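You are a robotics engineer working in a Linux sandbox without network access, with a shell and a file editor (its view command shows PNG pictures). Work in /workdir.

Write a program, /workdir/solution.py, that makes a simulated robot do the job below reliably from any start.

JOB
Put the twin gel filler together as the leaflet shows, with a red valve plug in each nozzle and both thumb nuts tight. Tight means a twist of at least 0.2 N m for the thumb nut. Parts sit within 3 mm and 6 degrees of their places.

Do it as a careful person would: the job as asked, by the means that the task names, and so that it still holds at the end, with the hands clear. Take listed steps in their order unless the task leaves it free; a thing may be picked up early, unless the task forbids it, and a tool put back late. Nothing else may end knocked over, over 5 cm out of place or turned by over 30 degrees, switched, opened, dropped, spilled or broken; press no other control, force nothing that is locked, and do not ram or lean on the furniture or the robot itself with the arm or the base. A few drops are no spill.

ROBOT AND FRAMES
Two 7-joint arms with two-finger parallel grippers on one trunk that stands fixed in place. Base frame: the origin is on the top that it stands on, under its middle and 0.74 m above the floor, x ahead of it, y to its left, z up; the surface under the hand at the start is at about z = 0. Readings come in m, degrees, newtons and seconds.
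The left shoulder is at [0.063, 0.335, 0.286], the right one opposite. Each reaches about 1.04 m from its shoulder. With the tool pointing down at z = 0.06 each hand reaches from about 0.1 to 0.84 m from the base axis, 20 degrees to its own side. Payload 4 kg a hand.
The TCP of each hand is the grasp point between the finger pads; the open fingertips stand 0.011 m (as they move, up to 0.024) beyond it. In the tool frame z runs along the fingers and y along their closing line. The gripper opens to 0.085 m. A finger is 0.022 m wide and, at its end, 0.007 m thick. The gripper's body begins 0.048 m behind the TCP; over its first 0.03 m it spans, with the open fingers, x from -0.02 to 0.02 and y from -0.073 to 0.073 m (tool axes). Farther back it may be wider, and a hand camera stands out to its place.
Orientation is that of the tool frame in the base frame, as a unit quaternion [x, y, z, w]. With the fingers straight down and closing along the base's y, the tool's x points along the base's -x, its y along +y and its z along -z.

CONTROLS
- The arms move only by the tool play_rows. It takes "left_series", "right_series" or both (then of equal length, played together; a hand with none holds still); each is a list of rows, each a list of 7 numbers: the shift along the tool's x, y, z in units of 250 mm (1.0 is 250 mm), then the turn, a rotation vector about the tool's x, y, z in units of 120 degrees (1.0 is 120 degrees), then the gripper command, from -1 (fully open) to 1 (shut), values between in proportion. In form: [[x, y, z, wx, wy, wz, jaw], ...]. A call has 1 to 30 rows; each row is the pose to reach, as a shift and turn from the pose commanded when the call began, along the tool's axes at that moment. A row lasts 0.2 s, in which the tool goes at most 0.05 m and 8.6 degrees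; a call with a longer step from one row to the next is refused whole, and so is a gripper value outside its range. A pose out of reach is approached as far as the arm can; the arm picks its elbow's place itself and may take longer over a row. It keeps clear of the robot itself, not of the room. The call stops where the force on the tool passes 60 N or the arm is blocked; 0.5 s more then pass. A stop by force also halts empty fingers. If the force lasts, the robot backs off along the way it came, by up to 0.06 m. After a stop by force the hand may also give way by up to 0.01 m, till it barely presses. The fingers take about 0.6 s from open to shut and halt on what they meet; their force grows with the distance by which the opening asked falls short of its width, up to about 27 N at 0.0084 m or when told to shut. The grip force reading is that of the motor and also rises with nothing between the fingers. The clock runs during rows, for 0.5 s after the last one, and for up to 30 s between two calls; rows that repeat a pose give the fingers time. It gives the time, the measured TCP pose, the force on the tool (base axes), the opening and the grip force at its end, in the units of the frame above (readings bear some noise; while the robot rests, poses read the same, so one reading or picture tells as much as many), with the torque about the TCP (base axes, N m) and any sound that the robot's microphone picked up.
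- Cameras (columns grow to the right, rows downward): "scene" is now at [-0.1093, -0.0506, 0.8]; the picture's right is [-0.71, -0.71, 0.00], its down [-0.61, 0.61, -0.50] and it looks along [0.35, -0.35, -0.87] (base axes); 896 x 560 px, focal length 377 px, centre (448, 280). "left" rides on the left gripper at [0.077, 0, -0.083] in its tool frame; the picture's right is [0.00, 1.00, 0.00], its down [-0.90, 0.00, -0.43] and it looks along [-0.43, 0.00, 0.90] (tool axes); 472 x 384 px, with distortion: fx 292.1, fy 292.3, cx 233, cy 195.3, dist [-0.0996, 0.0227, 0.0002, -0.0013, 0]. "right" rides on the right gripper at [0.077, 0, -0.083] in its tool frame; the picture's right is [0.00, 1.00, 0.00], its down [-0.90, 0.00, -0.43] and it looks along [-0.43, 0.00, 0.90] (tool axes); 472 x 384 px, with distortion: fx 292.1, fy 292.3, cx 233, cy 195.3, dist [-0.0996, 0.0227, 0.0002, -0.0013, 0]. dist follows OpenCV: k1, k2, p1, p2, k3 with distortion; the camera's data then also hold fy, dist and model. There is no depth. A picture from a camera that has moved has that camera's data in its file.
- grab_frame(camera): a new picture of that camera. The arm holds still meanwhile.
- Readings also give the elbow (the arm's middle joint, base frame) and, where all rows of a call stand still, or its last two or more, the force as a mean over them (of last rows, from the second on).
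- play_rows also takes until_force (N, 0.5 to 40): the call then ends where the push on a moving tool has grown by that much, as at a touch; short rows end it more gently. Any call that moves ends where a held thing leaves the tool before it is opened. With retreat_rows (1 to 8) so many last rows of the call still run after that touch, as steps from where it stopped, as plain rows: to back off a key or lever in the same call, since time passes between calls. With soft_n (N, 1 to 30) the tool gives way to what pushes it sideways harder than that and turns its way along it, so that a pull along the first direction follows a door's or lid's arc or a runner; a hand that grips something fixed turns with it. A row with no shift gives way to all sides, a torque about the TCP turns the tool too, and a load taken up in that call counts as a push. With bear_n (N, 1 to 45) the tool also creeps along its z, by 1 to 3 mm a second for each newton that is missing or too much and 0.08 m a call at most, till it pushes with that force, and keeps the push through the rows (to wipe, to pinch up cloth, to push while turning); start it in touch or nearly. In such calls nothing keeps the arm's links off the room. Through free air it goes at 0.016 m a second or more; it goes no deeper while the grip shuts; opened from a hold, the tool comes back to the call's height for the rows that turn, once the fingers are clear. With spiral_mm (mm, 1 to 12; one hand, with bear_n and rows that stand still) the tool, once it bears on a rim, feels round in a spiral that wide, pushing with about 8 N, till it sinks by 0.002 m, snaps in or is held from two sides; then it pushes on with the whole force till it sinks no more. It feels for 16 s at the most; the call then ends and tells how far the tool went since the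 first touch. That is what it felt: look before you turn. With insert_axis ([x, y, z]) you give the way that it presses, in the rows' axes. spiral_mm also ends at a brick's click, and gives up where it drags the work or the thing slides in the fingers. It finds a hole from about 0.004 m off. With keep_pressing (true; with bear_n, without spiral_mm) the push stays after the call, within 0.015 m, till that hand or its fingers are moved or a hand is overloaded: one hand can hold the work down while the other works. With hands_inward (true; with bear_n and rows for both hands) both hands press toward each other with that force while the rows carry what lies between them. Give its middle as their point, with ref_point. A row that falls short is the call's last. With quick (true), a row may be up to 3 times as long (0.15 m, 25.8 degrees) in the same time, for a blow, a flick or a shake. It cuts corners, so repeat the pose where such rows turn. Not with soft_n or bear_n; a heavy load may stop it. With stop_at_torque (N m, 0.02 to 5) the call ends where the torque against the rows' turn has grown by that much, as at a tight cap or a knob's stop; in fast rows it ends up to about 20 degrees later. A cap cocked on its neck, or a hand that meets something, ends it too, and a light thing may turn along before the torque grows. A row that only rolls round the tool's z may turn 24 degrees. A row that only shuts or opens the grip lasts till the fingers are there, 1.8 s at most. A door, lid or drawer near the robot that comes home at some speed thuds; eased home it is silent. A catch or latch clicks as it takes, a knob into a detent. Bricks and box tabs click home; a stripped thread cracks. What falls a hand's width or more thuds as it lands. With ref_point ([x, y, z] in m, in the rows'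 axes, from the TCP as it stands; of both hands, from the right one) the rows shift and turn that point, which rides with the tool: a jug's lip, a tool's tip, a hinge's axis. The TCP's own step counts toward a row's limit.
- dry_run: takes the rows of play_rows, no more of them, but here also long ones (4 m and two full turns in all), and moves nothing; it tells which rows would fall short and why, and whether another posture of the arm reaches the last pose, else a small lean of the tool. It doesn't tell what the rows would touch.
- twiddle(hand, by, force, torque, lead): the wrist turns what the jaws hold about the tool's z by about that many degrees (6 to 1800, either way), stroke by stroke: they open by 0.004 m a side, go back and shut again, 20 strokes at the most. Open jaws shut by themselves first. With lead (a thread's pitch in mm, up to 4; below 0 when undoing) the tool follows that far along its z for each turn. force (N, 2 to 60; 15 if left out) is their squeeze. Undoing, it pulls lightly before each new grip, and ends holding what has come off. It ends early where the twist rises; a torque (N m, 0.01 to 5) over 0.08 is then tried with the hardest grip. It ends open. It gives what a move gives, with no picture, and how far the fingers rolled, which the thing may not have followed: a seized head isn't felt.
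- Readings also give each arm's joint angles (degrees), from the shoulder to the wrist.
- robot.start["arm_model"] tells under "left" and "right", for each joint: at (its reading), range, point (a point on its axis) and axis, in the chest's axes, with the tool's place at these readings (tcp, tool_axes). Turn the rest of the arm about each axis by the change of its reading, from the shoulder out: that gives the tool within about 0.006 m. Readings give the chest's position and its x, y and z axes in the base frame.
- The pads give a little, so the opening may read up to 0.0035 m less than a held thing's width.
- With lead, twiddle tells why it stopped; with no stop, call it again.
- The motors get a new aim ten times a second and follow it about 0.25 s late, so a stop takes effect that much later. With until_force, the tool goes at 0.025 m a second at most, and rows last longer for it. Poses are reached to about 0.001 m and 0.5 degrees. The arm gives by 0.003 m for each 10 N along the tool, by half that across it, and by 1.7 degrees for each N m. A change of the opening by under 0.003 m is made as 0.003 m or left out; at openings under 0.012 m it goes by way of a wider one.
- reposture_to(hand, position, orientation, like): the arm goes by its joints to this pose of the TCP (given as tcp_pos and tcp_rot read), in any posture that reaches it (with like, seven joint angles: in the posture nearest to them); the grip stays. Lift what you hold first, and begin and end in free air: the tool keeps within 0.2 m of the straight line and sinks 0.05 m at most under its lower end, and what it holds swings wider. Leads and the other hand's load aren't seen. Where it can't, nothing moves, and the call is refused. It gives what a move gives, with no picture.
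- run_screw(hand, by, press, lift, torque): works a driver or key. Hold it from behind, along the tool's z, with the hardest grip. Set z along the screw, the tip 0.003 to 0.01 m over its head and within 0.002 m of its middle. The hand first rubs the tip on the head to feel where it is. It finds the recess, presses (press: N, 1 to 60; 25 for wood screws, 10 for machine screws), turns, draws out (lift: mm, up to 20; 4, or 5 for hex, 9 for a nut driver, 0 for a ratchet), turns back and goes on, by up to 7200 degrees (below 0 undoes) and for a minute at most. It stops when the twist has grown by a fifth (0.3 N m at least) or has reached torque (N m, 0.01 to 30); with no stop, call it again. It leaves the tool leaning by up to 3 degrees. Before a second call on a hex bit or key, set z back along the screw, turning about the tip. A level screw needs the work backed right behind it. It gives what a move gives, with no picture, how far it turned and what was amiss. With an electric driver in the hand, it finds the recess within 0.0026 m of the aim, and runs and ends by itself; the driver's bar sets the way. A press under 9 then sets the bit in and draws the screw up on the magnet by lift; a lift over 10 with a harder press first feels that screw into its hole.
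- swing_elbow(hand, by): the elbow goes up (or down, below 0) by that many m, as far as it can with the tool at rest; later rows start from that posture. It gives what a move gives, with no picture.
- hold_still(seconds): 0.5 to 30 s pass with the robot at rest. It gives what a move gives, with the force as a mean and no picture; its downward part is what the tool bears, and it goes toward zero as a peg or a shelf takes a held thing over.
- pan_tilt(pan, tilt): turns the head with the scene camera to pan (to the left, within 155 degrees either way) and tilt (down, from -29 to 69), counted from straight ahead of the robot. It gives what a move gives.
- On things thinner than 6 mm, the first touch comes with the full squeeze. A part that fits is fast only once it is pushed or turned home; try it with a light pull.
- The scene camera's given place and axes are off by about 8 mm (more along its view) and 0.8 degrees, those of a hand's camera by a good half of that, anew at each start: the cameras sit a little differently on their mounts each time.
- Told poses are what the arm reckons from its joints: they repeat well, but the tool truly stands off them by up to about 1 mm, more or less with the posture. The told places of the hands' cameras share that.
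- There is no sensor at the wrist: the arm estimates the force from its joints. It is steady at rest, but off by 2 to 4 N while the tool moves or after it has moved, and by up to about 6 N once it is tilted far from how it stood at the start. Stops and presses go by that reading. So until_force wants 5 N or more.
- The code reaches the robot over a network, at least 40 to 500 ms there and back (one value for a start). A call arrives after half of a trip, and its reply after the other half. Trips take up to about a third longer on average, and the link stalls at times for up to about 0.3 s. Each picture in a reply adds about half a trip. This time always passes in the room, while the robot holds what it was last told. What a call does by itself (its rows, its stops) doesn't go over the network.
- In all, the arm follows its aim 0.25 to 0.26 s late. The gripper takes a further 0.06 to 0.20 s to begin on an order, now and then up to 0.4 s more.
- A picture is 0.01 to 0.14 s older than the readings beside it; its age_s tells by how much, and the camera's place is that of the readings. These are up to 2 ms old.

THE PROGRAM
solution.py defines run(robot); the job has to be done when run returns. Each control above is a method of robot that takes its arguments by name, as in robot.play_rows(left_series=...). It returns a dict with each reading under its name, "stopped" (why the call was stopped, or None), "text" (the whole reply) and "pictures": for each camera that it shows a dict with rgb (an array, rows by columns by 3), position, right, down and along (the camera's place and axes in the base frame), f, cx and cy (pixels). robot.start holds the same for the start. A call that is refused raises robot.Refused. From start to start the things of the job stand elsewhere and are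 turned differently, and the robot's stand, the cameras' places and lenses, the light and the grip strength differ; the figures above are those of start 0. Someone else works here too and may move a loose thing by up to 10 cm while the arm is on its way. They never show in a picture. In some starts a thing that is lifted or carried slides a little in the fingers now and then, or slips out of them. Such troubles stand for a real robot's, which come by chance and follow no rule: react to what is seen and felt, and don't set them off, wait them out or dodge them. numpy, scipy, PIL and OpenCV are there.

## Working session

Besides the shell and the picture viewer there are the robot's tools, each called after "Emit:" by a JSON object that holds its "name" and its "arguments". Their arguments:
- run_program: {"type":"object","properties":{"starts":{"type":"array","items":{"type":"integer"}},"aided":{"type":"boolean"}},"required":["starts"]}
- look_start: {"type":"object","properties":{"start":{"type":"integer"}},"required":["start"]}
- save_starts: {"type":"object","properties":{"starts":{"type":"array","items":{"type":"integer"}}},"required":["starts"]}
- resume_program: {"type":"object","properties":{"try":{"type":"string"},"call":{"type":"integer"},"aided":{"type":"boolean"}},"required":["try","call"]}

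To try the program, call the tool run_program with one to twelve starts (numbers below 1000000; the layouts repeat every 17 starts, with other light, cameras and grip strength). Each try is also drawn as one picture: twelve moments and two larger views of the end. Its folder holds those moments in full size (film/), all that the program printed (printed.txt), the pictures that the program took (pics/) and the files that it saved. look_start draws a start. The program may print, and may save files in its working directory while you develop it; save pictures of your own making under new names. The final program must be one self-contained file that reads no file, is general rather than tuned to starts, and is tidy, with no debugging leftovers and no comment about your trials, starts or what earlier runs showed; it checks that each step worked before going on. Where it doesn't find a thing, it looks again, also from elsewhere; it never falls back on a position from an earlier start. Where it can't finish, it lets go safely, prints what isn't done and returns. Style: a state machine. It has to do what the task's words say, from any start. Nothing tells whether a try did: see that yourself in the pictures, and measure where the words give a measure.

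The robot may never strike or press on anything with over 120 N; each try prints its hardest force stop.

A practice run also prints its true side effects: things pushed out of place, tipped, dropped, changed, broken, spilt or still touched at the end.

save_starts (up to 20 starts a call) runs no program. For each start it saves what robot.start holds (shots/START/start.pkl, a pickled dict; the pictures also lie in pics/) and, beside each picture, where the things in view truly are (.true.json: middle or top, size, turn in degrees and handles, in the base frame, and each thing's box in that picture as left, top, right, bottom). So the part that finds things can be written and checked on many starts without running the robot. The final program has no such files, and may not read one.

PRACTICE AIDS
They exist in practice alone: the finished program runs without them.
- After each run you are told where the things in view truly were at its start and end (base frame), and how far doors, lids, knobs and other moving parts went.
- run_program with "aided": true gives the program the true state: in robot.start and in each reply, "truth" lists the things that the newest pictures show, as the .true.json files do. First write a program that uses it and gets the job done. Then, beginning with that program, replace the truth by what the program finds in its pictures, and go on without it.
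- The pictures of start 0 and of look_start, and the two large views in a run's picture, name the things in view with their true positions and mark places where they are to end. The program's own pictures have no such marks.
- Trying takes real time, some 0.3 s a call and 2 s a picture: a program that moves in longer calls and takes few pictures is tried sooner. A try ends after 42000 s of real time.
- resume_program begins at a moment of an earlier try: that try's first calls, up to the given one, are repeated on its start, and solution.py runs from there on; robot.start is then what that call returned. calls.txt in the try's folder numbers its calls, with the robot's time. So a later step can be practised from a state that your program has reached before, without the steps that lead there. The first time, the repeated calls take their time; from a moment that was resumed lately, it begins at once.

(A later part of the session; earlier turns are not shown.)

```bash
cd /workdir && cat src/30_vision.py src/40_finding.py
```

```text
# ---------------------------------------------------------------- pictures

class Camera:
    """What is learnt about a camera: how it truly sits on its mount, and how it shows the board's grey."""

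    def __init__(self):
        self.mount = np.eye(4)
        self.grey = None


class View:
    """A picture with the camera that took it, and the fingers that stood in its way."""

    def __init__(self, picture, camera):
        self.camera = camera
        self.image = cv2.GaussianBlur(picture["rgb"].astype(np.float32), (0, 0), 0.7)
        self.size = np.array(self.image.shape[1::-1])
        self.focus = np.array([picture["f"], picture.get("fy", picture["f"])])
        self.centre = np.array([picture["cx"], picture["cy"]])
        self.lens = np.array(picture.get("dist", np.zeros(5)), float)
        axes = np.column_stack([picture["right"], picture["down"], picture["along"]])
        self.told = pose(1000 * np.asarray(picture["position"]), Rotation.from_matrix(axes).as_matrix())
        self.fingers = None
        self.maps = {}                    # pictures made from this one

    @property
    def T(self):
        return self.told @ self.camera.mount

    @property
    def eye(self):
        return self.T[:3, 3]

    @property
    def hues(self):
        """Logarithms of red to green, green to blue and brightness, all zero on the camera's grey."""
        if "hues" not in self.maps:
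            grey = self.camera.grey
            if grey is None:
                dull = np.ptp(self.image, axis=2) < 0.25 * self.image.max(2)
                grey = np.median(self.image[dull], axis=0)
            r, g, b = np.log((cv2.GaussianBlur(self.image, (0, 0), 0.8) + 6) / (grey + 6)).transpose(2, 0, 1)
            self.maps["hues"] = np.dstack([r - g, g - b, (r + g + b) / 3]).astype(np.float32)
        return self.maps["hues"]

    def project(self, points):
        T = self.T
        local = (points - T[:3, 3]) @ T[:3, :3]
        xy = local[..., :2] / np.maximum(local[..., 2:], 1)
        xy /= np.maximum(norm(xy, axis=-1, keepdims=True) / 1.7, 1)
        x, y, r2 = xy[..., 0], xy[..., 1], dot(xy, xy)
        k1, k2, p1, p2, k3 = self.lens
        k = 1 + r2 * (k1 + r2 * (k2 + r2 * k3))
        bent = [x * k + 2 * p1 * x * y + p2 * (r2 + 2 * x * x), y * k + p1 * (r2 + 2 * y * y) + 2 * p2 * x * y]
        return np.stack(bent, -1) * self.focus + self.centre

    def on_plane(self, pixels, height):
        """Where the pixels' rays meet the level plane at that height."""
        K = np.array([[self.focus[0], 0, self.centre[0]], [0, self.focus[1], self.centre[1]], [0, 0, 1]])
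        xy = cv2.undistortPoints(np.asarray(pixels, float).reshape(-1, 1, 2), K, self.lens)[:, 0]
        rays = np.column_stack([xy, np.ones(len(xy))]) @ self.T[:3, :3].T
        return self.eye + rays * ((height - self.eye[2]) / np.minimum(rays[:, 2], -1e-3))[:, None]

    def inside(self, pixels, border=4):
        return ((pixels > border) & (pixels < self.size - 1 - border)).all(-1)

    def sees(self, points, bodies=()):
        """Which points are in the picture and hidden neither by the fingers nor by the bodies."""
        eye = self.eye
        seen = self.inside(self.project(points))
        if not seen.any():
            return seen
        middle = points[seen].mean(0)
        reach = norm(points[seen] - middle, axis=1).max()
        sight = eye - middle
        for body in [*bodies, *([self.fingers] if self.fingers else [])]:
            offset = body.middle - middle
            if norm(offset - sight * np.clip(offset @ sight / (sight @ sight), 0, 1)) < reach + body.shape.radius:
                seen[seen] = ~body.hides(points[seen], eye, 1.5 if body is self.fingers else -0.4)
        return seen


def sample(image, pixels):
    """The picture's values at any array of pixels."""
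    flat = np.zeros((pixels[..., 0].size // 1000 + 1, 1000, 2), np.float32)
    flat.reshape(-1)[:pixels.size] = pixels.ravel()
    values = cv2.remap(image, flat, None, cv2.INTER_LINEAR, borderMode=cv2.BORDER_REPLICATE)
    return values.reshape(-1, *image.shape[2:])[:pixels[..., 0].size].reshape(pixels.shape[:-1] + image.shape[2:])


def visible_edges(view, body, others):
    """The body's edge points in sight, their pixels and the edges' normals in the picture."""
    points, tangents = body.shape.outline(apply(inv(body.T), view.eye))
    points, tangents = apply(body.T, points), tangents @ body.T[:3, :3].T
    seen = view.sees(points, {body, *others})
    points, tangents = points[seen], tangents[seen]
    pixels = view.project(points)
    along = unit(view.project(points + 0.1 * tangents) - pixels)
    return points, pixels, np.column_stack([-along[:, 1], along[:, 0]])


def nearest_edges(image, pixels, normals, spread, contrast):
    """Along each normal, the offset of the likeliest edge within about spread pixels, and its weight."""
    step = max(0.5, spread / 4)
    offsets = np.arange(-12, 13) * step
    across = pixels[:, None] + offsets[:, None] * normals[:, None]
    aside = normals[:, None, ::-1] * (-1, 1)
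    profile = sum(sample(image, across + k * aside) for k in (-1, 0, 1)).reshape(len(pixels), len(offsets), -1) / 3
    slope = norm(profile[:, 2:] - profile[:, :-2], axis=2) / (2 * min(step, 1.5))
    before, here, after = slope[:, :-2], slope[:, 1:-1], slope[:, 2:]
    offsets = offsets[2:-2]
    peaks = here * ((here >= before) & (here > after))
    best = np.arange(len(pixels)), (np.sqrt(peaks) * np.exp(-0.5 * (offsets / spread) ** 2)).argmax(1)
    bend = np.minimum(before[best] - 2 * here[best] + after[best], -1e-6)
    offset = offsets[best[1]] + step * np.clip(0.5 * (before[best] - after[best]) / bend, -1, 1)
    return offset, peaks[best] ** 2 / (peaks[best] ** 2 + contrast ** 2)


def edge_equations(view, body, others, spread, image):
    """Per edge point: the point, its pixel's motion across the edge per mm, its offset and its weight."""
    points, pixels, normals = visible_edges(view, body, others)
    if not len(points):
        return None
    motion = np.column_stack([dot(view.project(points + 0.1 * e) - pixels, normals) * 10 for e in np.eye(3)])
    return (points, motion, *nearest_edges(image(view), pixels, normals, spread, body.shape.contrast))


def twist_columns(points, motion, frame):
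    """The pixels' motion for a shift (mm) and a turn (degrees) of the points in that frame."""
    axes = frame[:3, :3]
    return np.hstack([motion @ axes, np.radians(np.cross(points - frame[:3, 3], motion) @ axes)])


def refine(slack, views, others=(), spreads=(3, 2, 1.5, 1.2), axes=np.eye(3), camera=None,
           image=lambda view: view.image):
    """Move bodies till their edges lie on those in the views.

    slack maps each body, or tuple of bodies that move as one, to how far it may be off, as three shifts
    and three turns along the given axes.
    With a camera, its place on its mount is fitted too.
    """
    groups = [key if isinstance(key, tuple) else (key,) for key in slack]
    members = [(k, body) for k, group in enumerate(groups) for body in group]
    others = [*others, *itertools.chain(*groups)]
    prior = np.concatenate([*slack.values()] + ([(8, 8, 8, 1, 1, 1)] if camera else []))
    stiffness = 1 / np.maximum(prior, 1e-4) ** 2
    moved = np.zeros(len(prior))
    for spread in spreads:
        frames = [pose(group[0].middle, axes) for group in groups]
        rows = []
        for view, (k, body) in itertools.product(views, members):
            found = edge_equations(view, body, others, spread, image)
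            if found:
                points, motion, offset, weight = found
                columns = np.zeros((len(points), len(prior)))
                columns[:, 6 * k:6 * k + 6] = twist_columns(points, motion, frames[k])
                if camera:
                    columns[:, -6:] = -twist_columns(points, motion, view.T)
                rows.append((columns, offset, weight))
        if not rows:
            return
        columns, offset, weight = (np.concatenate(part) for part in zip(*rows))
        step = np.zeros(len(prior))
        for scale in np.array([1.5, 1, 0.7, 0.5, 0.4, 0.4]) * spread:
            weighted = columns.T * (weight / (1 + ((offset - columns @ step) / scale) ** 2) / spread ** 2)
            step = np.linalg.solve(weighted @ columns + np.diag(stiffness), weighted @ offset - stiffness * moved)
        moved += step
        for k, body in members:
            twist = step[6 * k:6 * k + 6]
            body.T = frames[k] @ shift(*twist[:3]) @ turn(*twist[3:]) @ inv(frames[k]) @ body.T
        if camera:
            camera.mount = camera.mount @ shift(*step[-6:-3]) @ turn(*step[-3:])


def edge_match(body, views, others=()):
    """The share of the body's visible edges that the views show, 0 to 1."""
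    hits = []
    for view in views:
        _, pixels, normals = visible_edges(view, body, others)
        if len(pixels):
            offset, weight = nearest_edges(view.image, pixels, normals, 1.2, body.shape.contrast)
            hits.append(weight * np.exp(-0.5 * (offset / 0.8) ** 2))
    return np.concatenate(hits).mean() if hits else 0.0


# ---------------------------------------------------------------- finding things

SILVER = [((0.022, 0.14), (-0.1, 0.1), (-0.3, 1)), ((-0.15, 0.15), (-0.15, 0.15), (0.35, 2))]
COLOURS = {       # ranges of a view's three hues
    "wood": [((0.12, 0.45), (0.22, 0.8), (-0.9, 0.5))],
    "board": [((-0.25, 0.12), (-0.15, 0.16), (-0.6, 0.6))],
    "leaflet": [((0.02, 0.16), (-0.05, 0.16), (-0.35, 1))],
    "base": SILVER,
    "pan": [((0.4, 0.85), (-0.1, 0.17), (-0.8, 0.8)), ((0.12, 0.6), (-0.15, 0.09), (0.1, 1))],
    "nozzle plate": SILVER,
    "nozzle": SILVER,
    "plug": [((0.7, 1.6), (-0.1, 0.38), (-1.6, 0.6))],
    "barrel": [((-0.22, -0.035), (-0.16, 0.06), (-0.8, 0.1)), ((-0.05, 0.17), (0.05, 0.23), (-0.7, -0.08)),
               ((-0.1, -0.005), (0, 0.1), (-0.7, -0.15))],
    "piston": [((-0.1, 0.25), (-0.15, 0.17), (-3, -0.6))],
    "clamp plate": [((-3, -0.45), (-0.5, 0.3), (-2, 1))],
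    "nut": [((-0.1, 0.55), (0.52, 2), (-2, 1)), ((-0.15, 0.12), (0.14, 0.6), (0.15, 1))],
    "bar": [((0.29, 0.55), (0.12, 0.36), (-1.4, -0.1))],
}
RESTS = {         # the tilts at which a part can lie on a level top
    "nozzle": (0, 180, 55, 90, 123), "plug": (0, 180, 90, 70), "barrel": (0, 90),
    "piston": (0, 100), "nut": (0, 90), "bar": (0, 90),
}
ROUND = {"nozzle", "plug", "barrel", "piston", "nut"}


def band(values, low, high, soft):
    return np.clip(np.minimum(values - low, high - values) / (2 * soft) + 0.5, 0, 1)


def colour(view, name):
    """For each pixel, how well it has the colour of that thing, 0 to 1."""
    if name not in view.maps:
        view.maps[name] = np.maximum.reduce([
            np.minimum.reduce([band(view.hues[..., k], *limits[k], soft) for k, soft in enumerate((0.02, 0.02, 0.05))])
            for limits in COLOURS[name]]).astype(np.float32)
    return view.maps[name]


def silhouette(view, bodies):
    """A mask of the pixels that the bodies' coloured solids cover."""
    mask = np.zeros(view.image.shape[:2], np.uint8)
    for body in bodies:
        for corners in body.shape.painted:
            corners = apply(body.T, corners)
            if ((corners - view.eye) @ view.T[:3, 2]).max() > 20:
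                cv2.fillConvexPoly(mask, cv2.convexHull(np.round(view.project(corners)).astype(np.int32)), 1)
    return mask


def gather(views, points, picture):
    """The sum of a picture's values at the points over the views, and in how many each lies in the open."""
    total = count = np.zeros(points.shape[:-1])
    for view in views:
        pixels = view.project(points)
        if "open" not in view.maps:
            fingers = cv2.dilate(silhouette(view, [view.fingers] if view.fingers else []), np.ones((7, 7)))
            view.maps["open"] = 1 - fingers.astype(np.float32)
        seen = view.inside(pixels) * sample(view.maps["open"], pixels)
        total, count = total + seen * sample(picture(view), pixels), count + seen
    return total, count


def share(views, points, picture, doubt=0.3):
    """The mean of a picture's values over each row of points; the fewer are seen, the lower."""
    total, count = gather(views, points, picture)
    return total.sum(-1) / (count.sum(-1) + doubt * points.shape[-2])


def board_pattern(yaw, cell):
    """Weights for wood, grey and teal in a picture of the board from above."""
    steps = np.arange(-440, 441, cell)
    x, y, _ = apply(turn(z=-yaw), np.dstack([*np.meshgrid(steps, steps), np.zeros((len(steps),) * 2)])).transpose(2, 0, 1)
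    outside = np.maximum(np.abs(x) - BOARD_HALF[0], np.abs(y) - BOARD_HALF[1])
    rim, around = band(outside, -40, 0, cell / 2), band(outside, 0, 30, cell / 2)
    cx, cy, _ = BOARD_PLACES["clamp plate"]
    plate = band(x, cx - 105, cx + 105, cell / 2) * band(y, cy - 35, cy + 35, cell / 2)
    return [(w / total.sum() / 3).astype(np.float32)
            for w, total in ((around - rim * around.sum() / rim.sum(), around), (rim, rim), (plate, plate))]


def find_board(views, cell=8.0):
    """The board's rough pose in views that cover it, or None."""
    steps = np.arange(-1300, 1301, cell)
    ground = np.dstack([*np.meshgrid(steps, steps), np.full((len(steps),) * 2, BOARD_TOP)])
    layers = [share(views, ground[:, :, None], partial(colour, name=name), 1e-3).astype(np.float32)
              for name in ("wood", "board", "clamp plate")]

    def best_at(yaw):
        score = sum(cv2.filter2D(layer, -1, weights) for layer, weights in zip(layers, board_pattern(yaw, cell)))
        row, column = np.unravel_index(score.argmax(), score.shape)
        return score.max(), steps[column], steps[row], yaw

    yaw = max(map(best_at, range(0, 360, 6)))[3]
    score, x, y, yaw = max(map(best_at, range(yaw - 4, yaw + 5)))
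    return shift(x, y) @ turn(z=yaw) if score > 0.4 else None


def calibrate(views, board):
    """Fit the board, what stands in its marked places, and the camera's mount and colours to the views."""
    camera = views[0].camera
    closer = find_board(views)
    board.T = board.T if closer is None else closer
    level = (20, 20, 0, 0, 0, 2)
    group = Body("board", board.T, Shape().block(*BOARD_HALF, 0, BOARD_TOP).frame(*BOARD_HALF, BOARD_TOP))
    refine({group: level}, views, spreads=(16, 12, 8, 6, 4, 3), camera=camera, image=lambda view: 300 * view.hues[..., :2])
    board.T = group.T
    ground = apply(board.T, [(x, y, BOARD_TOP) for x in range(-340, 341, 20) for y in range(-140, 141, 20)])
    camera.grey = np.median(np.vstack([sample(view.image, view.project(ground[view.sees(ground)])[None])[0]
                                       for view in views if view.sees(ground).any()]), axis=0)
    for view in views:
        view.maps.clear()
    placed = [Body(kind, board.T @ shift(*place)) for kind, place in BOARD_PLACES.items()]
    refine({body: level for body in (board, *placed)}, views, spreads=(5, 4, 3, 2, 2, 1.5, 1.2, 1.2), camera=camera)
    return placed


def find_leaflet(views, board):
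    """The leaflet that stands behind the board, or None."""
    half = LEAFLET_HALF[0]
    rim = [(x, 6 - LEAFLET_HALF[1], 0) for x in np.linspace(5 - half, half - 5, 15)]
    rim += [(side * (half - 5), y, 0) for side in (-1, 1) for y in range(-130, 0, 25)]
    beside = [(x, -12, 0) for x in np.linspace(-half, half, 15)]
    beside += apply(LEAFLET_FACE, [(side * (half + 14), y, 0) for side in (-1, 1) for y in range(-140, -40, 20)]).tolist()
    feet = board.T @ np.array([shift(x, y) @ turn(z=yaw) for x in range(-200, 201, 12)
                               for y in range(170, 400, 9) for yaw in range(-30, 31, 3)])
    score = sum(share(views, spread_over(feet, points), partial(colour, name=name))
                for points, name in ((apply(LEAFLET_FACE, rim), "leaflet"), (beside, "wood")))
    leaflet = Body("leaflet", feet[score.argmax()] @ LEAFLET_FACE, margin=3)
    refine({leaflet: (15, 15, 0, 0, 0, 3)}, views, spreads=(8, 6, 4, 3, 2, 1.5))
    return leaflet if edge_match(leaflet, views) > 0.5 else None


def find_filler(views, filler, others):
    """Move the base and what it carries to where the views show them; true if they do."""
    base = filler[0]
    rim, beside = (Shape().frame(100 + out, 55 + out, z).points[::4] for out, z in ((-6, 12), (12, 0)))
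    steps = range(-120, 121, 8)
    poses = base.T @ np.array([shift(x, y) @ turn(z=yaw) for x in steps for y in steps for yaw in range(-30, 31, 6)])
    score = sum(sign * share(views, spread_over(poses, points), partial(colour, name=name))
                for sign, points, name in ((1, rim, "base"), (-1, beside, "base"), (0.5, beside, "board")))
    move = poses[score.argmax()] @ inv(base.T)
    copies = tuple(Body(body.kind, move @ body.T) for body in filler)
    refine({copies: (10, 10, 0, 0, 0, 5)}, views, others, spreads=(8, 6, 4, 3, 2, 1.5, 1.2))
    if edge_match(copies[0], views, [*copies, *others]) < 0.45:
        return False
    for body, copy in zip(filler, copies):
        body.T = copy.T
    return True


def busy(view):
    """For each pixel, whether there are edges about it, 0 to 1."""
    if "busy" not in view.maps:
        slope = norm(np.dstack([cv2.Sobel(view.image, -1, *way) for way in ((1, 0), (0, 1))]), axis=2) / 8
        view.maps["busy"] = cv2.GaussianBlur(slope ** 2 / (slope ** 2 + 25), (0, 0), 2.5)
    return view.maps["busy"]


def sightings(kind, views, known):
    """Points in space at which the views agree on a patch of the part's colour."""
    shape = SHAPES[kind]
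    size = np.sort(np.ptp(shape.core, axis=0))
    heights = np.arange(3.0, 200, 3)
    alike = [body for body in known if body.kind == "leaflet" or COLOURS.get(body.kind) is COLOURS[kind]]
    patches = {view: cv2.morphologyEx(cv2.GaussianBlur(colour(view, kind), (0, 0), 1.5), cv2.MORPH_CLOSE, np.ones((5, 5)))
               * (1 - cv2.dilate(silhouette(view, [*alike, view.fingers]), np.ones((5, 5)))) for view in views}
    ball = np.vstack([np.eye(3), -np.eye(3)]) * size[0] / 3
    found = []
    for view, patch in patches.items():
        mask = cv2.morphologyEx((patch > 0.5).astype(np.uint8), cv2.MORPH_OPEN, np.ones((5, 5)))
        _, _, stats, middles = cv2.connectedComponentsWithStats(mask)
        for area, middle in zip(stats[1:, 4], middles[1:]):
            ray = view.on_plane(np.tile(middle, (len(heights), 1)), heights)
            expected = size[1] * size[2] * (view.focus[0] / norm(ray - view.eye, axis=1)) ** 2
            score = share(views, ray[:, None] + ball, patches.get) - np.abs(heights - shape.core[:, 2].mean() - 4) / 900
            score[(area < 0.2 * expected) | (area > 3 * expected) | (ray[:, 2] > view.eye[2] - 60)] = 0
            found.append((score.max(), ray[score.argmax()]))
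    points = []
    for score, point in sorted(found, key=lambda item: -item[0]):
        if score > 0.35 and all(norm(point - other) > 0.5 * size[1] for other in points):
            points.append(point)
    return points


def looks_right(body, views, known):
    """How well the body's edges and colour agree with the views, 0 to 1."""
    core = apply(body.T, body.shape.core)
    inside, around = [], []
    for view in views:
        seen = view.sees(core, set(known) - {body})
        inside += list(sample(colour(view, body.kind), view.project(core[seen])))
        if seen.mean() > 0.5:
            mask = silhouette(view, [body])
            rim = cv2.dilate(mask, np.ones((15, 15))) > cv2.dilate(mask, np.ones((7, 7)))
            around.append(colour(view, body.kind)[rim].mean())
    coloured = np.sum(inside) / (len(inside) + 0.2 * len(core)) - max(min(around, default=0.5) - 0.2, 0)
    faint = 1.35 if body.kind == "barrel" else 1
    return edge_match(body, views, known) * (0.3 + 0.7 * coloured) * faint


def tops_under(point, known):
    """The level tops about the point and not above it, as (base frame to its body's, solid, height)."""
    tops = []
    for body in known:
        back = inv(body.T)
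        for solid in body.shape.solids if tilt(body.T) < 3 else ():
            height = body.T[2, 3] + solid[2] + solid[5]
            if height < point[2] + 6 and (np.abs(apply(back, point) - solid[:3]) - solid[3:6])[:2].max() < 110:
                tops.append((back, solid, height))
    return tops


def settled(poses, shape, tops):
    """The poses, each raised or lowered till the shape lies on the tops."""
    points = spread_over(poses, shape.hull)
    level = np.zeros(points.shape[:2])
    for back, solid, height in tops:
        offset = np.abs(apply(back, points) - solid[:3])[..., :2] / solid[3:5]
        level[(norm(offset, axis=2) if solid[6] else offset.max(2)) < 1 - (level >= height)] = height
    poses = poses.copy()
    poses[:, 2, 3] += (level - points[..., 2]).max(1)
    return poses


def fit_part(kind, point, views, known):
    """The part seen about the point, in the pose that agrees best with the views."""
    shape, tops = SHAPES[kind], tops_under(point, known)
    middle = shape.core.mean(0)
    views = [view for view in views if view.inside(view.project(point), -20)]
    patches = {view: cv2.GaussianBlur(colour(view, kind), (0, 0), 2) for view in views}
    chance = np.random.default_rng(0)

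    def rated(poses):
        poses = settled(np.array(poses), shape, tops)
        score = share(views, spread_over(poses, shape.core), patches.get)
        if kind in ROUND and len(shape.stem):
            score += 0.5 * (share(views, spread_over(poses, shape.stem), busy) - 0.5)
        return score, poses

    def guesses(lying, wobble, count=1):
        scores, ring = rated([shift(*point) @ turn(z=yaw) @ turn(x=lying) @ shift(*-middle) for yaw in range(0, 360, 8)])
        peaks = scores * (scores >= np.roll(scores, 1)) * (scores >= np.roll(scores, -1))
        for T in ring[np.argsort(-peaks)[:count]]:
            for scale in (1, 0.6, 0.35, 0.2):
                steps = chance.normal(size=(80, 6)) * (8, 8, 0, wobble, wobble, 8) * scale * (np.arange(80) > 0)[:, None]
                about = shift(*apply(T, middle))
                score, poses = rated([about @ shift(*step[:3]) @ turn(*step[3:]) @ inv(about) @ T for step in steps])
                T = poses[score.argmax()]
            yield Body(kind, T, resting=not wobble, score=score.max())

    def fitted(body, settle=True):
        for spreads in ((4, 3, 2), (2, 1.5, 1.2)):
            body.T = settled(body.T[None], shape, tops)[0] if settle else body.T
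            refine({body: (6, 6, 0.5, 0, 0, 8) if body.resting else (6, 6, 1, 12, 12, 12)}, views, known, spreads)
        afloat = abs(settled(body.T[None], shape, tops)[0, 2, 3] - body.T[2, 3])
        seen = sum(view.sees(apply(body.T, shape.core), known).mean() for view in views)
        body.score = looks_right(body, views, known) * min(seen / 1.5, 1) - 0.02 * max(afloat - 1.5, 0)
        return body

    def best(bodies):
        return max(bodies, key=lambda body: body.score + 0.06 * body.resting)

    upright = fitted(*guesses(0, 0))
    part = best([upright, fitted(Body(kind, upright.T)), fitted(*guesses(15, 8))])
    if part.score < 0.68 and kind in RESTS:
        lying = [body for angle in RESTS[kind][1:] for body in guesses(angle, 0, 3 if kind == "piston" else 1)]
        lying += guesses(70, 10, kind in ROUND)
        for body in sorted(lying, key=lambda body: -body.score)[:4]:
            part = best([part, fitted(body), fitted(Body(kind, body.T))])
    sight = np.mean([view.eye for view in views], axis=0) - part.middle
    rivals = [Body(kind, shift(*up * sight / sight[2]) @ part.T, resting=part.resting) for up in (-BOARD_TOP, BOARD_TOP)]
    if kind in ("nozzle", "plug", "piston"):
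        widest = shift(z=shape.solids[shape.solids[:, 3].argmax(), 2])
        rivals.append(Body(kind, part.T @ widest @ turn(x=180) @ inv(widest)))
    part = best([part, *(fitted(rival, settle=False) for rival in rivals)])
    if part.resting:
        part.T = settled(part.T[None], shape, tops)[0]
    part.margin = 2.5
    return part


def find_parts(kind, count, views, known):
    """Up to that many parts of a kind, other than the known things."""
    parts = []
    for point in sightings(kind, views, known)[:count + 5]:
        if all(norm(point - part.middle) > 20 for part in parts if part.score > 0.5):
            parts.append(fit_part(kind, point, views, known))
    found = []
    for part in sorted(parts, key=lambda part: -part.score):
        apart = all(norm(part.middle - other.middle) > 14 for other in found)
        if part.score > 0.26 and apart and clearance(part.T, part.shape.balls, [*known, *found])[0] > -8:
            found.append(part)
    return found[:count]


def lodged(pan, view, known):
    """How high the pan is over its pose by the view: a side of it may lie on a rail."""
    def fitted(up, roll, pitch):
        body = Body(pan.kind, pan.T @ shift(z=up) @ turn(roll, pitch))
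        refine({body: (1.5, 1.5, 1, 2, 1, 1)}, [view], known, axes=pan.T[:3, :3])
        return edge_match(body, [view], known), (body.T - pan.T)[2, 3]

    return max(itertools.starmap(fitted, ((0, 0, 0), (2, 4, 0), (2, -4, 0), (2, 0, 2), (2, 0, -2), (4, 0, 0))))[1]


def fit_held(part, view):
    """A part in the fingers as the view shows it: it may have slid or swung between the pads."""
    tool = view.fingers.T
    pads = tool @ shift(z=15)

    def fitted(x, z, swung):
        body = Body(part.kind, pads @ shift(x, 0, z) @ turn(y=swung) @ inv(pads) @ part.T)
        refine({body: (1.5, 0.7, 1, 1, 3, 0.7)}, [view], axes=tool[:3, :3])
        body.score = edge_match(body, [view])
        return body.score - 0.025 * abs(x) - 0.012 * abs(z) - 0.005 * abs(swung), body

    starts = itertools.product((0, -4, 4), (0, -4, 4, 8), (0, -8, 8, -16, 16, -25, 25))
    return max(itertools.starmap(fitted, starts), key=lambda fit: fit[0])[1]


def pixels_apart(body, T, view):
    """How far the body's edges move in the view if it goes to that pose."""
    points, pixels, normals = visible_edges(view, body, ())
    moved = dot(view.project(apply(T @ inv(body.T), points)) - pixels, normals)
    return np.sqrt(np.mean(moved ** 2)) if len(points) else np.inf
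```

```bash
cd /workdir && cat src/50_arm.py src/60_planner.py src/65_grasps.py
```

```text
# ---------------------------------------------------------------- the arm

TOLD_MOUNT = shift(77, 0, -83.5) @ turn(y=-25.5) @ turn(z=90)    # the hand's camera in the tool frame
FULLY_OPEN = 85.3


class Arm:
    """One arm: where its tool is, what it can reach, and its calls to the robot."""

    def __init__(self, robot, side):
        self.robot, self.side = robot, side
        self.camera = Camera()
        model = robot.start["arm_model"][side]
        joints = 1000 * np.array([*model["point"], model["tcp"]])
        self.shoulder = joints[1] + 1000 * np.array(robot.start["chest position"])
        self.upper_arm, self.forearm, self.hand = (norm(joints[k + 2] - joints[k]) for k in (1, 3, 5))
        self.sense = np.sign(model["axis"][0][2])    # of the joints that turn about the upright
        self.bias = np.zeros(3)           # from the noisy TCP reading to the camera's steadier one
        self.asked = FULLY_OPEN
        self._read(robot.start)
        self.T = self.reading

    def _read(self, reply):
        axes = Rotation.from_quat(reply[f"{self.side}_tcp_rot"]).as_matrix()
        self.reading = pose(1000 * np.array(reply[f"{self.side}_tcp_pos"]) + self.bias, axes)
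        self.opening = 1000 * reply[f"{self.side}_gripper_width"]
        self.joints = np.array(reply[f"{self.side}_joint angles"])
        self.force = np.array(reply[f"{self.side}_contact_force"])
        self.torque = np.array(reply[f"{self.side}_torque"])
        self.reply = reply

    def call(self, control, **arguments):
        """Run a control that moves the arm by itself; true if nothing stopped it."""
        self._read(getattr(self.robot, control)(hand=self.side, **arguments))
        self.T = self.reading
        return not self.reply["stopped"]

    def look(self):
        view = View(self.robot.grab_frame(camera=self.side)["pictures"][self.side], self.camera)
        self.T = view.told @ inv(TOLD_MOUNT)
        view.fingers = Body("fingers", self.T, finger_shape(self.opening))
        drift = 0.25 * (self.T[:3, 3] - self.reading[:3, 3])
        self.bias = self.bias + drift
        self.reading = shift(*drift) @ self.reading
        return view

    def rows(self, poses):
        steps = inv(self.T) @ np.array(poses)
        jaw = np.clip(1 - 2 * self.asked / FULLY_OPEN, -1, 1)
        return np.column_stack([steps[:, :3, 3] / 250, rotation_vector(steps) / 120, np.full(len(steps), jaw)])

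    def play(self, poses, **options):
        """Go through the poses; true if the tool came to the last one."""
        while poses:
            rows = self.rows(poses[:30])
            too_far = np.flatnonzero(norm(rows[:, 3:6], axis=1) > 160 / 120)
            count = too_far[0] if len(too_far) else len(rows)
            self._read(self.robot.play_rows(**{f"{self.side}_series": rows[:count].tolist()}, **options))
            self.T, poses = poses[count - 1], poses[count:]
            miss = inv(self.T) @ self.reading
            if self.reply["stopped"] or norm(miss[:3, 3]) > 4 or norm(rotation_vector(miss)) > 2.5:
                self.T = self.reading
                return False
        return True

    def move(self, goal, speed=200, **options):
        """Go straight to the pose, at no more than that many mm a second."""
        return self.play(glide(self.T, goal, speed / 5), **options)

    def grip(self, opening):
        self.asked = opening
        self.play([self.T])

    def lower(self, by, force):
        """Go down by so much; or, where the push grows by that force, come to rest on what is there."""
        if self.move(shift(z=-by) @ self.T, until_force=force):
            return True
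        self.move(shift(z=-2) @ self.T)
        self.T = self.reading
        return False

    def bear(self, force, spiral=None):
        """Push down with that force; with a spiral of so many mm, feel for an opening first."""
        options = {"spiral_mm": spiral, "insert_axis": (-self.T[2, :3]).tolist()} if spiral else {}
        self.play([self.T] * 10, bear_n=force, **options)
        self.T = self.reading

    def back_off(self, by):
        self.move(self.T @ shift(z=-by))
        self.T = self.reading

    def rise(self, height):
        if self.T[2, 3] < height:
            self.move(shift(z=height - self.T[2, 3]) @ self.T)
            self.T = self.reading

    def roll(self, opening, by, sink=0.0, **options):
        """Set the fingers, then turn about the tool's axis and follow it by so much; true if nothing stopped it."""
        self.asked = opening
        steps = np.linspace(0, 1, int(abs(by) / 23) + 2)
        return self.play([self.T @ shift(z=sink * t) @ turn(z=by * t) for t in steps], **options)

    @property
    def turning_over(self):
        """Whether the shoulder has swung round behind its upright, where it soon runs into a limit."""
        return self.joints[1] < 0 and abs(self.joints[2]) > 45

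    def straighten(self):
        """Bring the joints back to the posture with the elbow up."""
        elbow, wrist, roll, _ = np.ravel(self.posture(self.T))
        azimuth = heading(self.T[:3, 3] - self.shoulder)
        with suppress(self.robot.Refused):
            self.call("reposture_to", position=(self.T[:3, 3] / 1000).tolist(),
                      orientation=Rotation.from_matrix(self.T[:3, :3]).as_quat().tolist(),
                      like=[self.sense * azimuth, 0, 0, elbow, 0, wrist, self.sense * roll])

    def holds(self, width):
        return max(width - 4, 1.2) < self.opening < width + 3

    def bones(self, poses):
        """With the elbow up: the way from the shoulder to the wrist, and to the elbow along that way and across it."""
        reach = poses[:, :3, 3] - self.hand * poses[:, :3, 2] - self.shoulder
        span, out = norm(reach, axis=1, keepdims=True), unit(reach)
        along = (self.upper_arm ** 2 - self.forearm ** 2 + span ** 2) / (2 * span)
        across = np.sqrt(np.maximum(self.upper_arm ** 2 - along ** 2, 0))
        return reach, out * along, unit(UP - out * out[:, 2:]) * across

    def links(self, poses):
        """Points along the upper arm and the forearm, with the elbow up or swung to either side."""
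        reach, along, across = self.bones(poses)
        aside = np.cross(unit(reach), across)
        elbows = [along + np.cos(a) * across + np.sin(a) * aside for a in np.radians((-50, 0, 50))]
        return self.shoulder + np.stack([point for elbow in elbows for t in (0.3, 0.47, 0.65, 0.82, 1)
                                         for point in (t * elbow, reach + t * (elbow - reach))], 1)

    def posture(self, poses):
        """The bends of elbow and wrist, the wrist's roll, and the twist of forearm and tool together."""
        poses = np.asarray(poses).reshape(-1, 4, 4)
        x, y, z = (poses[:, :3, k] for k in range(3))
        reach, along, across = self.bones(poses)
        upper = along + across
        fore, hinge = unit(reach - upper), unit(np.cross(UP, reach))
        roll = np.degrees(np.arctan2(dot(fore, y), dot(fore, x)))
        straightened = y - (fore + z) * (dot(y, fore) / (1 + dot(z, fore)))[:, None]
        twist = np.degrees(np.arctan2(dot(straightened, np.cross(fore, hinge)), -dot(straightened, hinge)))
        elbow = np.where(across.any(1), angle_between(upper, fore), 0)
        return elbow, angle_between(fore, z), roll, twist

    @property
    def twist(self):
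        return self.posture(self.T)[3][0]

    def ease(self, poses):
        """By how many degrees the poses keep the joints from their limits; below zero out of reach."""
        elbow, wrist, roll, twist = self.posture(poses)
        plain = (wrist > 20) & (np.abs(wrap(twist - roll)) < 80)
        turning = np.where(plain, 172 - np.abs(roll), 110 - np.abs(twist))
        return np.minimum.reduce([(elbow - 10) / 2, 2 * (144 - elbow), 116 - wrist, turning / 4])


# ---------------------------------------------------------------- ways

TABLE = Body("table", np.eye(4), Shape().block(2000, 2000, -100, 0))


class Planner:
    """Finds poses and ways for one arm among the things that are known to stand about."""

    def __init__(self, arm):
        self.arm = arm
        x, y, _ = arm.shoulder
        trunk = [Body("trunk", shift(*place), Shape().rod(62, 0, top))
                 for place, top in (((x, y), 350), ((x, -y), 350), ((-100, 0), 800))]
        self.fixed = [TABLE, *trunk]
        self.filler = []                  # the base, and the parts on it in the order of fitting
        self.loose = []
        self.load = None                  # the held part, with its pose in the tool frame
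        self.shunned = []                 # tool poses to which the arm didn't get

    @property
    def things(self):
        return self.fixed + self.filler + self.loose

    def room(self, poses, opening=None, ignore=()):
        """The least clearance of the arm and its load at each pose; with an opening given, of the empty arm."""
        poses = np.asarray(poses).reshape(-1, 4, 4)
        things = [thing for thing in self.things if thing not in ignore]
        balls = gripper_balls(self.arm.opening if opening is None else opening)
        if self.load and opening is None:
            carried = self.load.shape.balls
            balls = np.vstack([balls, np.column_stack([apply(self.load.T, carried[:, :3]), carried[:, 3]])])
        tall = [thing for thing in things if thing.kind not in ("trunk", "table")]
        return np.minimum(clearance(poses, balls, things), least_gap(self.arm.links(poses), 65, tall))

    def rate(self, ways, opening, least, ignore=()):
        """How good each way (a row of tool poses) is; minus infinity where it is blocked or out of reach."""
        lean = angle_between(ways[:, 0, :3, 2], -UP)
        ease = self.arm.ease(ways).reshape(len(ways), -1).min(1)
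        score = np.where((lean < 62) & (ease > 2), np.minimum(ease, 14) - 0.1 * lean, -np.inf)
        for T in self.shunned:
            near = norm(ways[:, :, :3, 3] - T[:3, 3], axis=2).min(1) < 70
            score -= 12 * (near & (norm(rotation_vector(inv(T) @ ways[:, 0]), axis=1) < 25))
        for poses in ways.transpose(1, 0, 2, 3):
            free = np.isfinite(score)
            if free.any():
                room = self.room(poses[free], opening, ignore)
                score[free] += np.where(room > least, 0.6 * np.minimum(room, 12) + np.minimum(room, 4), -np.inf)
        return score

    def _corners(self, start, goal):
        """Lists of corner poses that may lead to the goal, the plainest first."""
        def at_height(T, z):
            return shift(z=max(z - T[2, 3], 0)) @ T

        heights = np.arange(min(start[2, 3], goal[2, 3]) + 30, 420, 30)
        yield [goal]
        for z in heights:
            yield [at_height(start, z), at_height(goal, z), goal]
        azimuths = [heading(T[:3, 3] - self.arm.shoulder) for T in (start, goal)]
        middle = azimuths[0] + wrap(azimuths[1] - azimuths[0]) / 2
        for z, reach, aside in itertools.product((260, 340), (400, 300, 500), (0, 25, -25)):
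            hub = (shift(*self.arm.shoulder[:2], z) @ turn(z=middle + aside) @ shift(reach)) @ downward(180)
            for lift, drop in itertools.product((0, z - 100, z), repeat=2):
                yield [at_height(start, lift), hub, at_height(goal, drop), goal]

    def route(self, goal, margin):
        """Poses that lead to the goal within the joints' limits and, away from the ends, that far from everything."""
        ends = np.array([self.arm.T, goal])
        least_ease = min(1, self.arm.ease(ends).min() - 0.2)
        end_room = self.room(ends)
        for corners in self._corners(*ends):
            for long_way in (False, True) if len(corners) < 4 else (False,):
                poses, fine = [], []
                for k, (a, b) in enumerate(zip([ends[0], *corners], corners)):
                    last = k == len(corners) - 1
                    if last or not np.allclose(a, b):
                        round_about = long_way and k == len(corners) // 2
                        poses += glide(a, b, 40, round_about) + [b] * (not last)
                        fine += glide(a, b, 12, round_about)
                fine = np.array(fine)
                if self.arm.ease(fine).min() >= least_ease:
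                    away = norm(fine[:, None, :2, 3] - ends[:, :2, 3], axis=2)
                    if (self.room(fine) > np.minimum((end_room + 0.2 * away).min(1) - 1, margin)).all():
                        return poses
        return None

    def follow(self, goal):
        """Go to the pose by a free way; true if the tool came there."""
        for _ in range(3):
            poses = self.route(goal, 22) or self.route(goal, 8)
            if not poses:
                return False
            arrived = self.arm.play(poses)
            self.arm.T = self.arm.reading
            if arrived or self.arm.reply["stopped"]:
                return arrived
        return False

    def travel(self, goal):
        """Go to the pose, after setting the arm right high up if need be; true if the tool came there."""
        arm = self.arm
        if arm.turning_over and self.follow(shift(z=max(400 - arm.T[2, 3], 0)) @ arm.T):
            arm.straighten()
        if self.follow(goal):
            return True
        if not arm.reply["stopped"]:
            self.shunned.append(goal)
        return False

    def viewpoints(self, target, distance, yaw):
        """Free poses from which the hand's camera sees the target, those that look toward yaw first."""
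        choices = sorted(itertools.product(range(-165, 181, 15), (-15, 0, 15, 30, 45), (1, 1.25, 1.6)),
                         key=lambda c: abs(c[0]) + 2 * abs(c[1]) + 150 * c[2])
        for aside, lean, stretch in choices:
            axes = downward(yaw + aside, lean)
            T = shift(*(target - apply(axes @ TOLD_MOUNT, (0, 0, stretch * distance)))) @ axes
            if self.arm.ease(T)[0] > 3 and self.room(T)[0] > 22:
                eye = (T @ TOLD_MOUNT)[:3, 3]
                blind = np.array([target + unit(eye - target) * 45])
                if not any(thing.hides(blind, eye)[0] for thing in self.things):
                    yield T

    def look_at(self, sights, distance):
        """A view for each target and yaw to which a way leads."""
        views = []
        for target, yaw in sights:
            if any(map(self.travel, itertools.islice(self.viewpoints(target, distance, yaw), 4))):
                views.append(self.arm.look())
        return views

    def look_round(self, target, distance, turned=0):
        """Views of the target from three sides."""
        inward = heading(self.arm.shoulder - target) + turned
        side = np.copysign(85, wrap(yaw_and_lean(self.arm.T)[0] - inward))
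        return self.look_at([(target, inward + k * side) for k in (1, 0, -1)], distance)


# ---------------------------------------------------------------- grasps

HOLDS = {         # where the pads can take a part, the best first: its width, the point, how far the tips pass it
    "pan": [(2.5, (0, y, 12), 6) for y in (-27.75, 27.75)],
    "nozzle plate": [(50, (0, 0, 4), 4), (50, (0, 0, 4), 2)],
    "nozzle": [(42, (0, 0, 31), 3.5), (42, (0, 0, 32), 2)],
    "plug": [(16, (0, 0, 16), 2.5), (7.5, (0, 0, 4), 3)],
    "barrel": [(40, (0, 0, 44), 10), (40, (0, 0, 32), 6)],
    "piston": [(8, (0, 0, 62), 10), (8, (0, 0, 40), 5)],
    "clamp plate": [(50, (0, 0, 4), 3), (50, (0, 0, 4), 2)],
    "nut": [(25.5, (0, 0, 8), 4), (25.5, (0, 0, 7), 2)],
    "bar": [(22, (0, 0, 8), 5), (22, (0, 0, 8), 3)],
}
REVERSIBLE = {"nozzle plate", "barrel", "clamp plate", "nut", "bar"}
HOVER = 70        # how far back from a grasp the hand stops to look


@dataclass
class Grasp:
    T: np.ndarray                         # the tool's pose in the part's frame
    width: float
    lean: float                           # between the tool's axis and the part's
    cost: float

    @property
    def loose(self):
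        """The opening that lets the part go."""
        return max(self.width + 8, 14)


@dataclass
class Place:
    """Where a part is to go: poses that will do, in the frame of what carries it, and the straight way down."""
    on: Body
    poses: np.ndarray
    lead: float


@dataclass
class Task:
    """How a part is to be taken, and where to."""
    part: Body
    T: np.ndarray                         # of the part's poses that look alike, the one to which the grasp refers
    grasp: Grasp
    opening: float
    score: float
    place: Place = None


@cache
def grasps(kind):
    """The grasps in which only the pads touch the part."""
    found = []
    for rank, (width, point, depth) in enumerate(HOLDS[kind]):
        for lean in range(-175, 181, 5) if kind in ROUND else range(-30, 31, 10):
            for aside in (0, -4, 4, -7, 7) if kind in ROUND and abs(lean) > 20 else (0,):
                T = shift(*point) @ downward(0, lean) @ shift(aside, 0, depth - fingertip(width))
                if clearance(T, gripper_balls(width + 3), [Body(kind, np.eye(4))])[0] > 0.7:
                    found.append(Grasp(T, width, abs(lean), 4 * rank + 0.25 * abs(lean) + 0.4 * abs(aside)))
    return found


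def spins(kind, T):
    """The poses about its own axis in which a part looks the same."""
    return T @ np.array([turn(z=yaw) for yaw in range(0, 360, 15 if kind in ROUND else 180)])


def alike(part):
    """All poses in which the part looks the same."""
    T = part.T @ turn(z=heading(part.T[2])) if part.kind in ROUND else part.T
    flipped = [T @ shift(z=part.shape.height) @ turn(y=180)] if part.kind in REVERSIBLE else []
    return np.concatenate([spins(part.kind, each) for each in (T, *flipped)])


def ways_to_take(plan, part, choice):
    """For each of the grasps that can be used on the part where it lies, the best way to use it."""
    poses = alike(part)
    tools = (poses[None] @ np.array([grasp.T for grasp in choice])[:, None]).reshape(-1, 4, 4)
    ways = np.stack([tools @ shift(z=-back) for back in (0, 22, 45, HOVER)] + [shift(z=40) @ tools], 1)
    widths = np.repeat([grasp.width for grasp in choice], len(poses))
    level = (np.abs(tools[:, 2, 1]) < 0.55) & (tools[:, 2, 2] < -0.45)
    best = {}
    for width, (spare, cost) in itertools.product(np.unique(widths), ((16, 0), (9, 6))):
        index = np.flatnonzero(level & (widths == width))
        if len(index):
            score = plan.rate(ways[index], width + spare, 1.3) - cost
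            index, score = index[np.isfinite(score)], score[np.isfinite(score)]
            shut = plan.room(tools[index], width, [part]) > 1.3
            for k, value in zip(index[shut], score[shut]):
                which, variant = divmod(k, len(poses))
                task = Task(part, poses[variant], choice[which], width + spare, value - choice[which].cost)
                best[which] = max(best.get(which, task), task, key=lambda task: task.score)
    return sorted(best.values(), key=lambda task: -task.score)


def rate_place(plan, place, tool, opening, part=None, least=0.5):
    """How good each of the place's poses is for a part that is held with the tool at that pose in its frame."""
    tools = place.on.T @ place.poses @ tool
    ways = [shift(z=up) @ tools for up in (0, place.lead / 2 + 3, place.lead + 25)] + [tools @ shift(z=-45)]
    return plan.rate(np.stack(ways, 1), opening, least, [part])


def best_task(plan, tasks, place):
    """Of the ways to take a part, the best that also serves to put it in the place, or None."""
    served = []
    for task in tasks:
        score = rate_place(plan, place, task.grasp.T, task.grasp.loose, task.part).max()
        if np.isfinite(score):
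            served.append(Task(task.part, task.T, task.grasp, task.opening, task.score + score, place))
    return max(served, key=lambda task: task.score, default=None)


def space_about(plan, board, poses, part):
    """How much room a hand has about the poses, apart from the part."""
    others = [Body("fittings", board.T), *(thing for thing in plan.things if thing not in (TABLE, board, part))]
    return clearance(poses, np.array([(0, 0, 15, 45), (0, 0, 70, 45), (0, 0, 140, 55)]), others)


def free_spots(plan, board, near, part=None):
    """A few points of the board's top, in its frame, with room about them and easy to reach."""
    spots = np.array([(x, y, BOARD_TOP) for x in range(-300, 321, 20) for y in range(-100, 121, 20)], float)
    poses = board.T @ np.array([shift(*spot) for spot in spots])
    reach = norm(poses[:, :2, 3] - plan.arm.shoulder[:2], axis=1)
    score = np.minimum(space_about(plan, board, poses, part), 25)
    score -= 0.2 * np.maximum(np.abs(reach - 470) - 90, 0) + 0.02 * norm(poses[:, :3, 3] - near, axis=1)
    chosen = []
    for spot in spots[np.argsort(-score)]:
        if len(chosen) < 4 and all(norm(spot - other) > 50 for other in chosen):
            chosen.append(spot)
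    return chosen


def rests(plan, board, part):
    """Places on the board where the part can wait for a better grasp: upright, else on its side across the arm."""
    kind, shape = part.kind, part.shape
    spots = free_spots(plan, board, part.middle, part)
    if kind in SOCKETS:
        others = [other for other in plan.loose if other is not part]
        empty = [T for T in (shift(x, y, BOARD_TOP + 2) for x, y in SOCKETS[kind])
                 if clearance(board.T @ T, shape.balls, others)[0] > 3 and norm((board.T @ T - part.T)[:3, 3]) > 5]
        if empty:
            yield Place(board, np.concatenate([spins(kind, T) for T in empty]), SOCKET_DEPTH[kind])
    yield Place(board, np.array([shift(*spot) @ turn(z=yaw) for spot in spots for yaw in range(0, 360, 15)]), 2)
    if kind in ROUND and tilt(part.T) > 50:
        shoulder, lift = apply(inv(board.T), plan.arm.shoulder), shift(z=shape.hull[:, 0].max() + 1)
        across = [shift(*spot) @ turn(z=heading(spot - shoulder) + yaw) for spot in spots for yaw in (-90, -60, 60, 90)]
        lying = [turn(y=90) @ turn(z=spin) @ shift(*-shape.middle) for spin in (0, 180)]
        yield Place(board, np.array([lift @ A @ B for A in across for B in lying]), 2)


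def way_to_shove(plan, board, part):
    """The tool's first pose and the straight way in which the shut fingers push the part into the open, or None."""
    def beyond_board(points):
        return np.maximum((np.abs(apply(inv(board.T), points)[..., :2]) - BOARD_HALF + 20).max(-1), 0)

    heights = apply(part.T, part.shape.hull)[:, 2]
    on_edge = part.kind not in ROUND and 45 < tilt(part.T) < 135
    middle = np.array([*part.middle[:2], heights.max() - 8 if on_edge else heights.min() + 3])
    others = [thing for thing in plan.things if thing is not part]
    lifted, lengths = shift(z=2) @ part.T, np.arange(10, 161, 10)
    least = min(clearance(lifted, part.shape.balls, others)[0], 1) - 0.5 - 0.06 * lengths
    found = []
    for yaw in heading(part.T[:3, 0]) + np.arange(0, 360, 15):
        ahead = turn(z=yaw)[:3, 0]
        moves = np.array([shift(*length * ahead) for length in lengths])
        free = clearance(moves @ lifted, part.shape.balls, others) > least
        free &= beyond_board(middle + moves[:, :3, 3]) < beyond_board(middle) + 5
        gain = np.minimum(space_about(plan, board, moves @ shift(*middle), part), 10) - 0.05 * lengths
        gain[~np.logical_and.accumulate(free) | (lengths < 30)] = -np.inf
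        if np.isfinite(gain.max()):
            behind = middle - np.outer(np.arange(0, 130, 2), ahead)
            start = behind[np.flatnonzero(part.shape.distance(apply(inv(part.T), behind)) < 20).max(initial=0)]
            tools = np.array([shift(*start) @ turn(z=yaw) @ shift(0, aside, abs(lean) / 6) @ downward(facing, lean)
                              for aside in (0, 7, -7) for facing in range(0, 360, 45) for lean in (0, 25, -25, 45, -45)])
            tools, way = tools @ shift(z=-fingertip(0)), (lengths[gain.argmax()] + 10) * ahead
            score = plan.rate(np.stack([shift(z=up) @ tools for up in (0, 15, 30, 50)], 1), 0, 1)
            score += plan.rate(np.stack([shift(*t * way) @ tools for t in np.linspace(0.1, 1, 8)], 1), 0, 1, [part])
            found.append((gain.max() + score.max() / 10, tools[score.argmax()], way))
    best = max(found, key=lambda item: item[0], default=(-np.inf,))
    return best[1:] if np.isfinite(best[0]) else None
```

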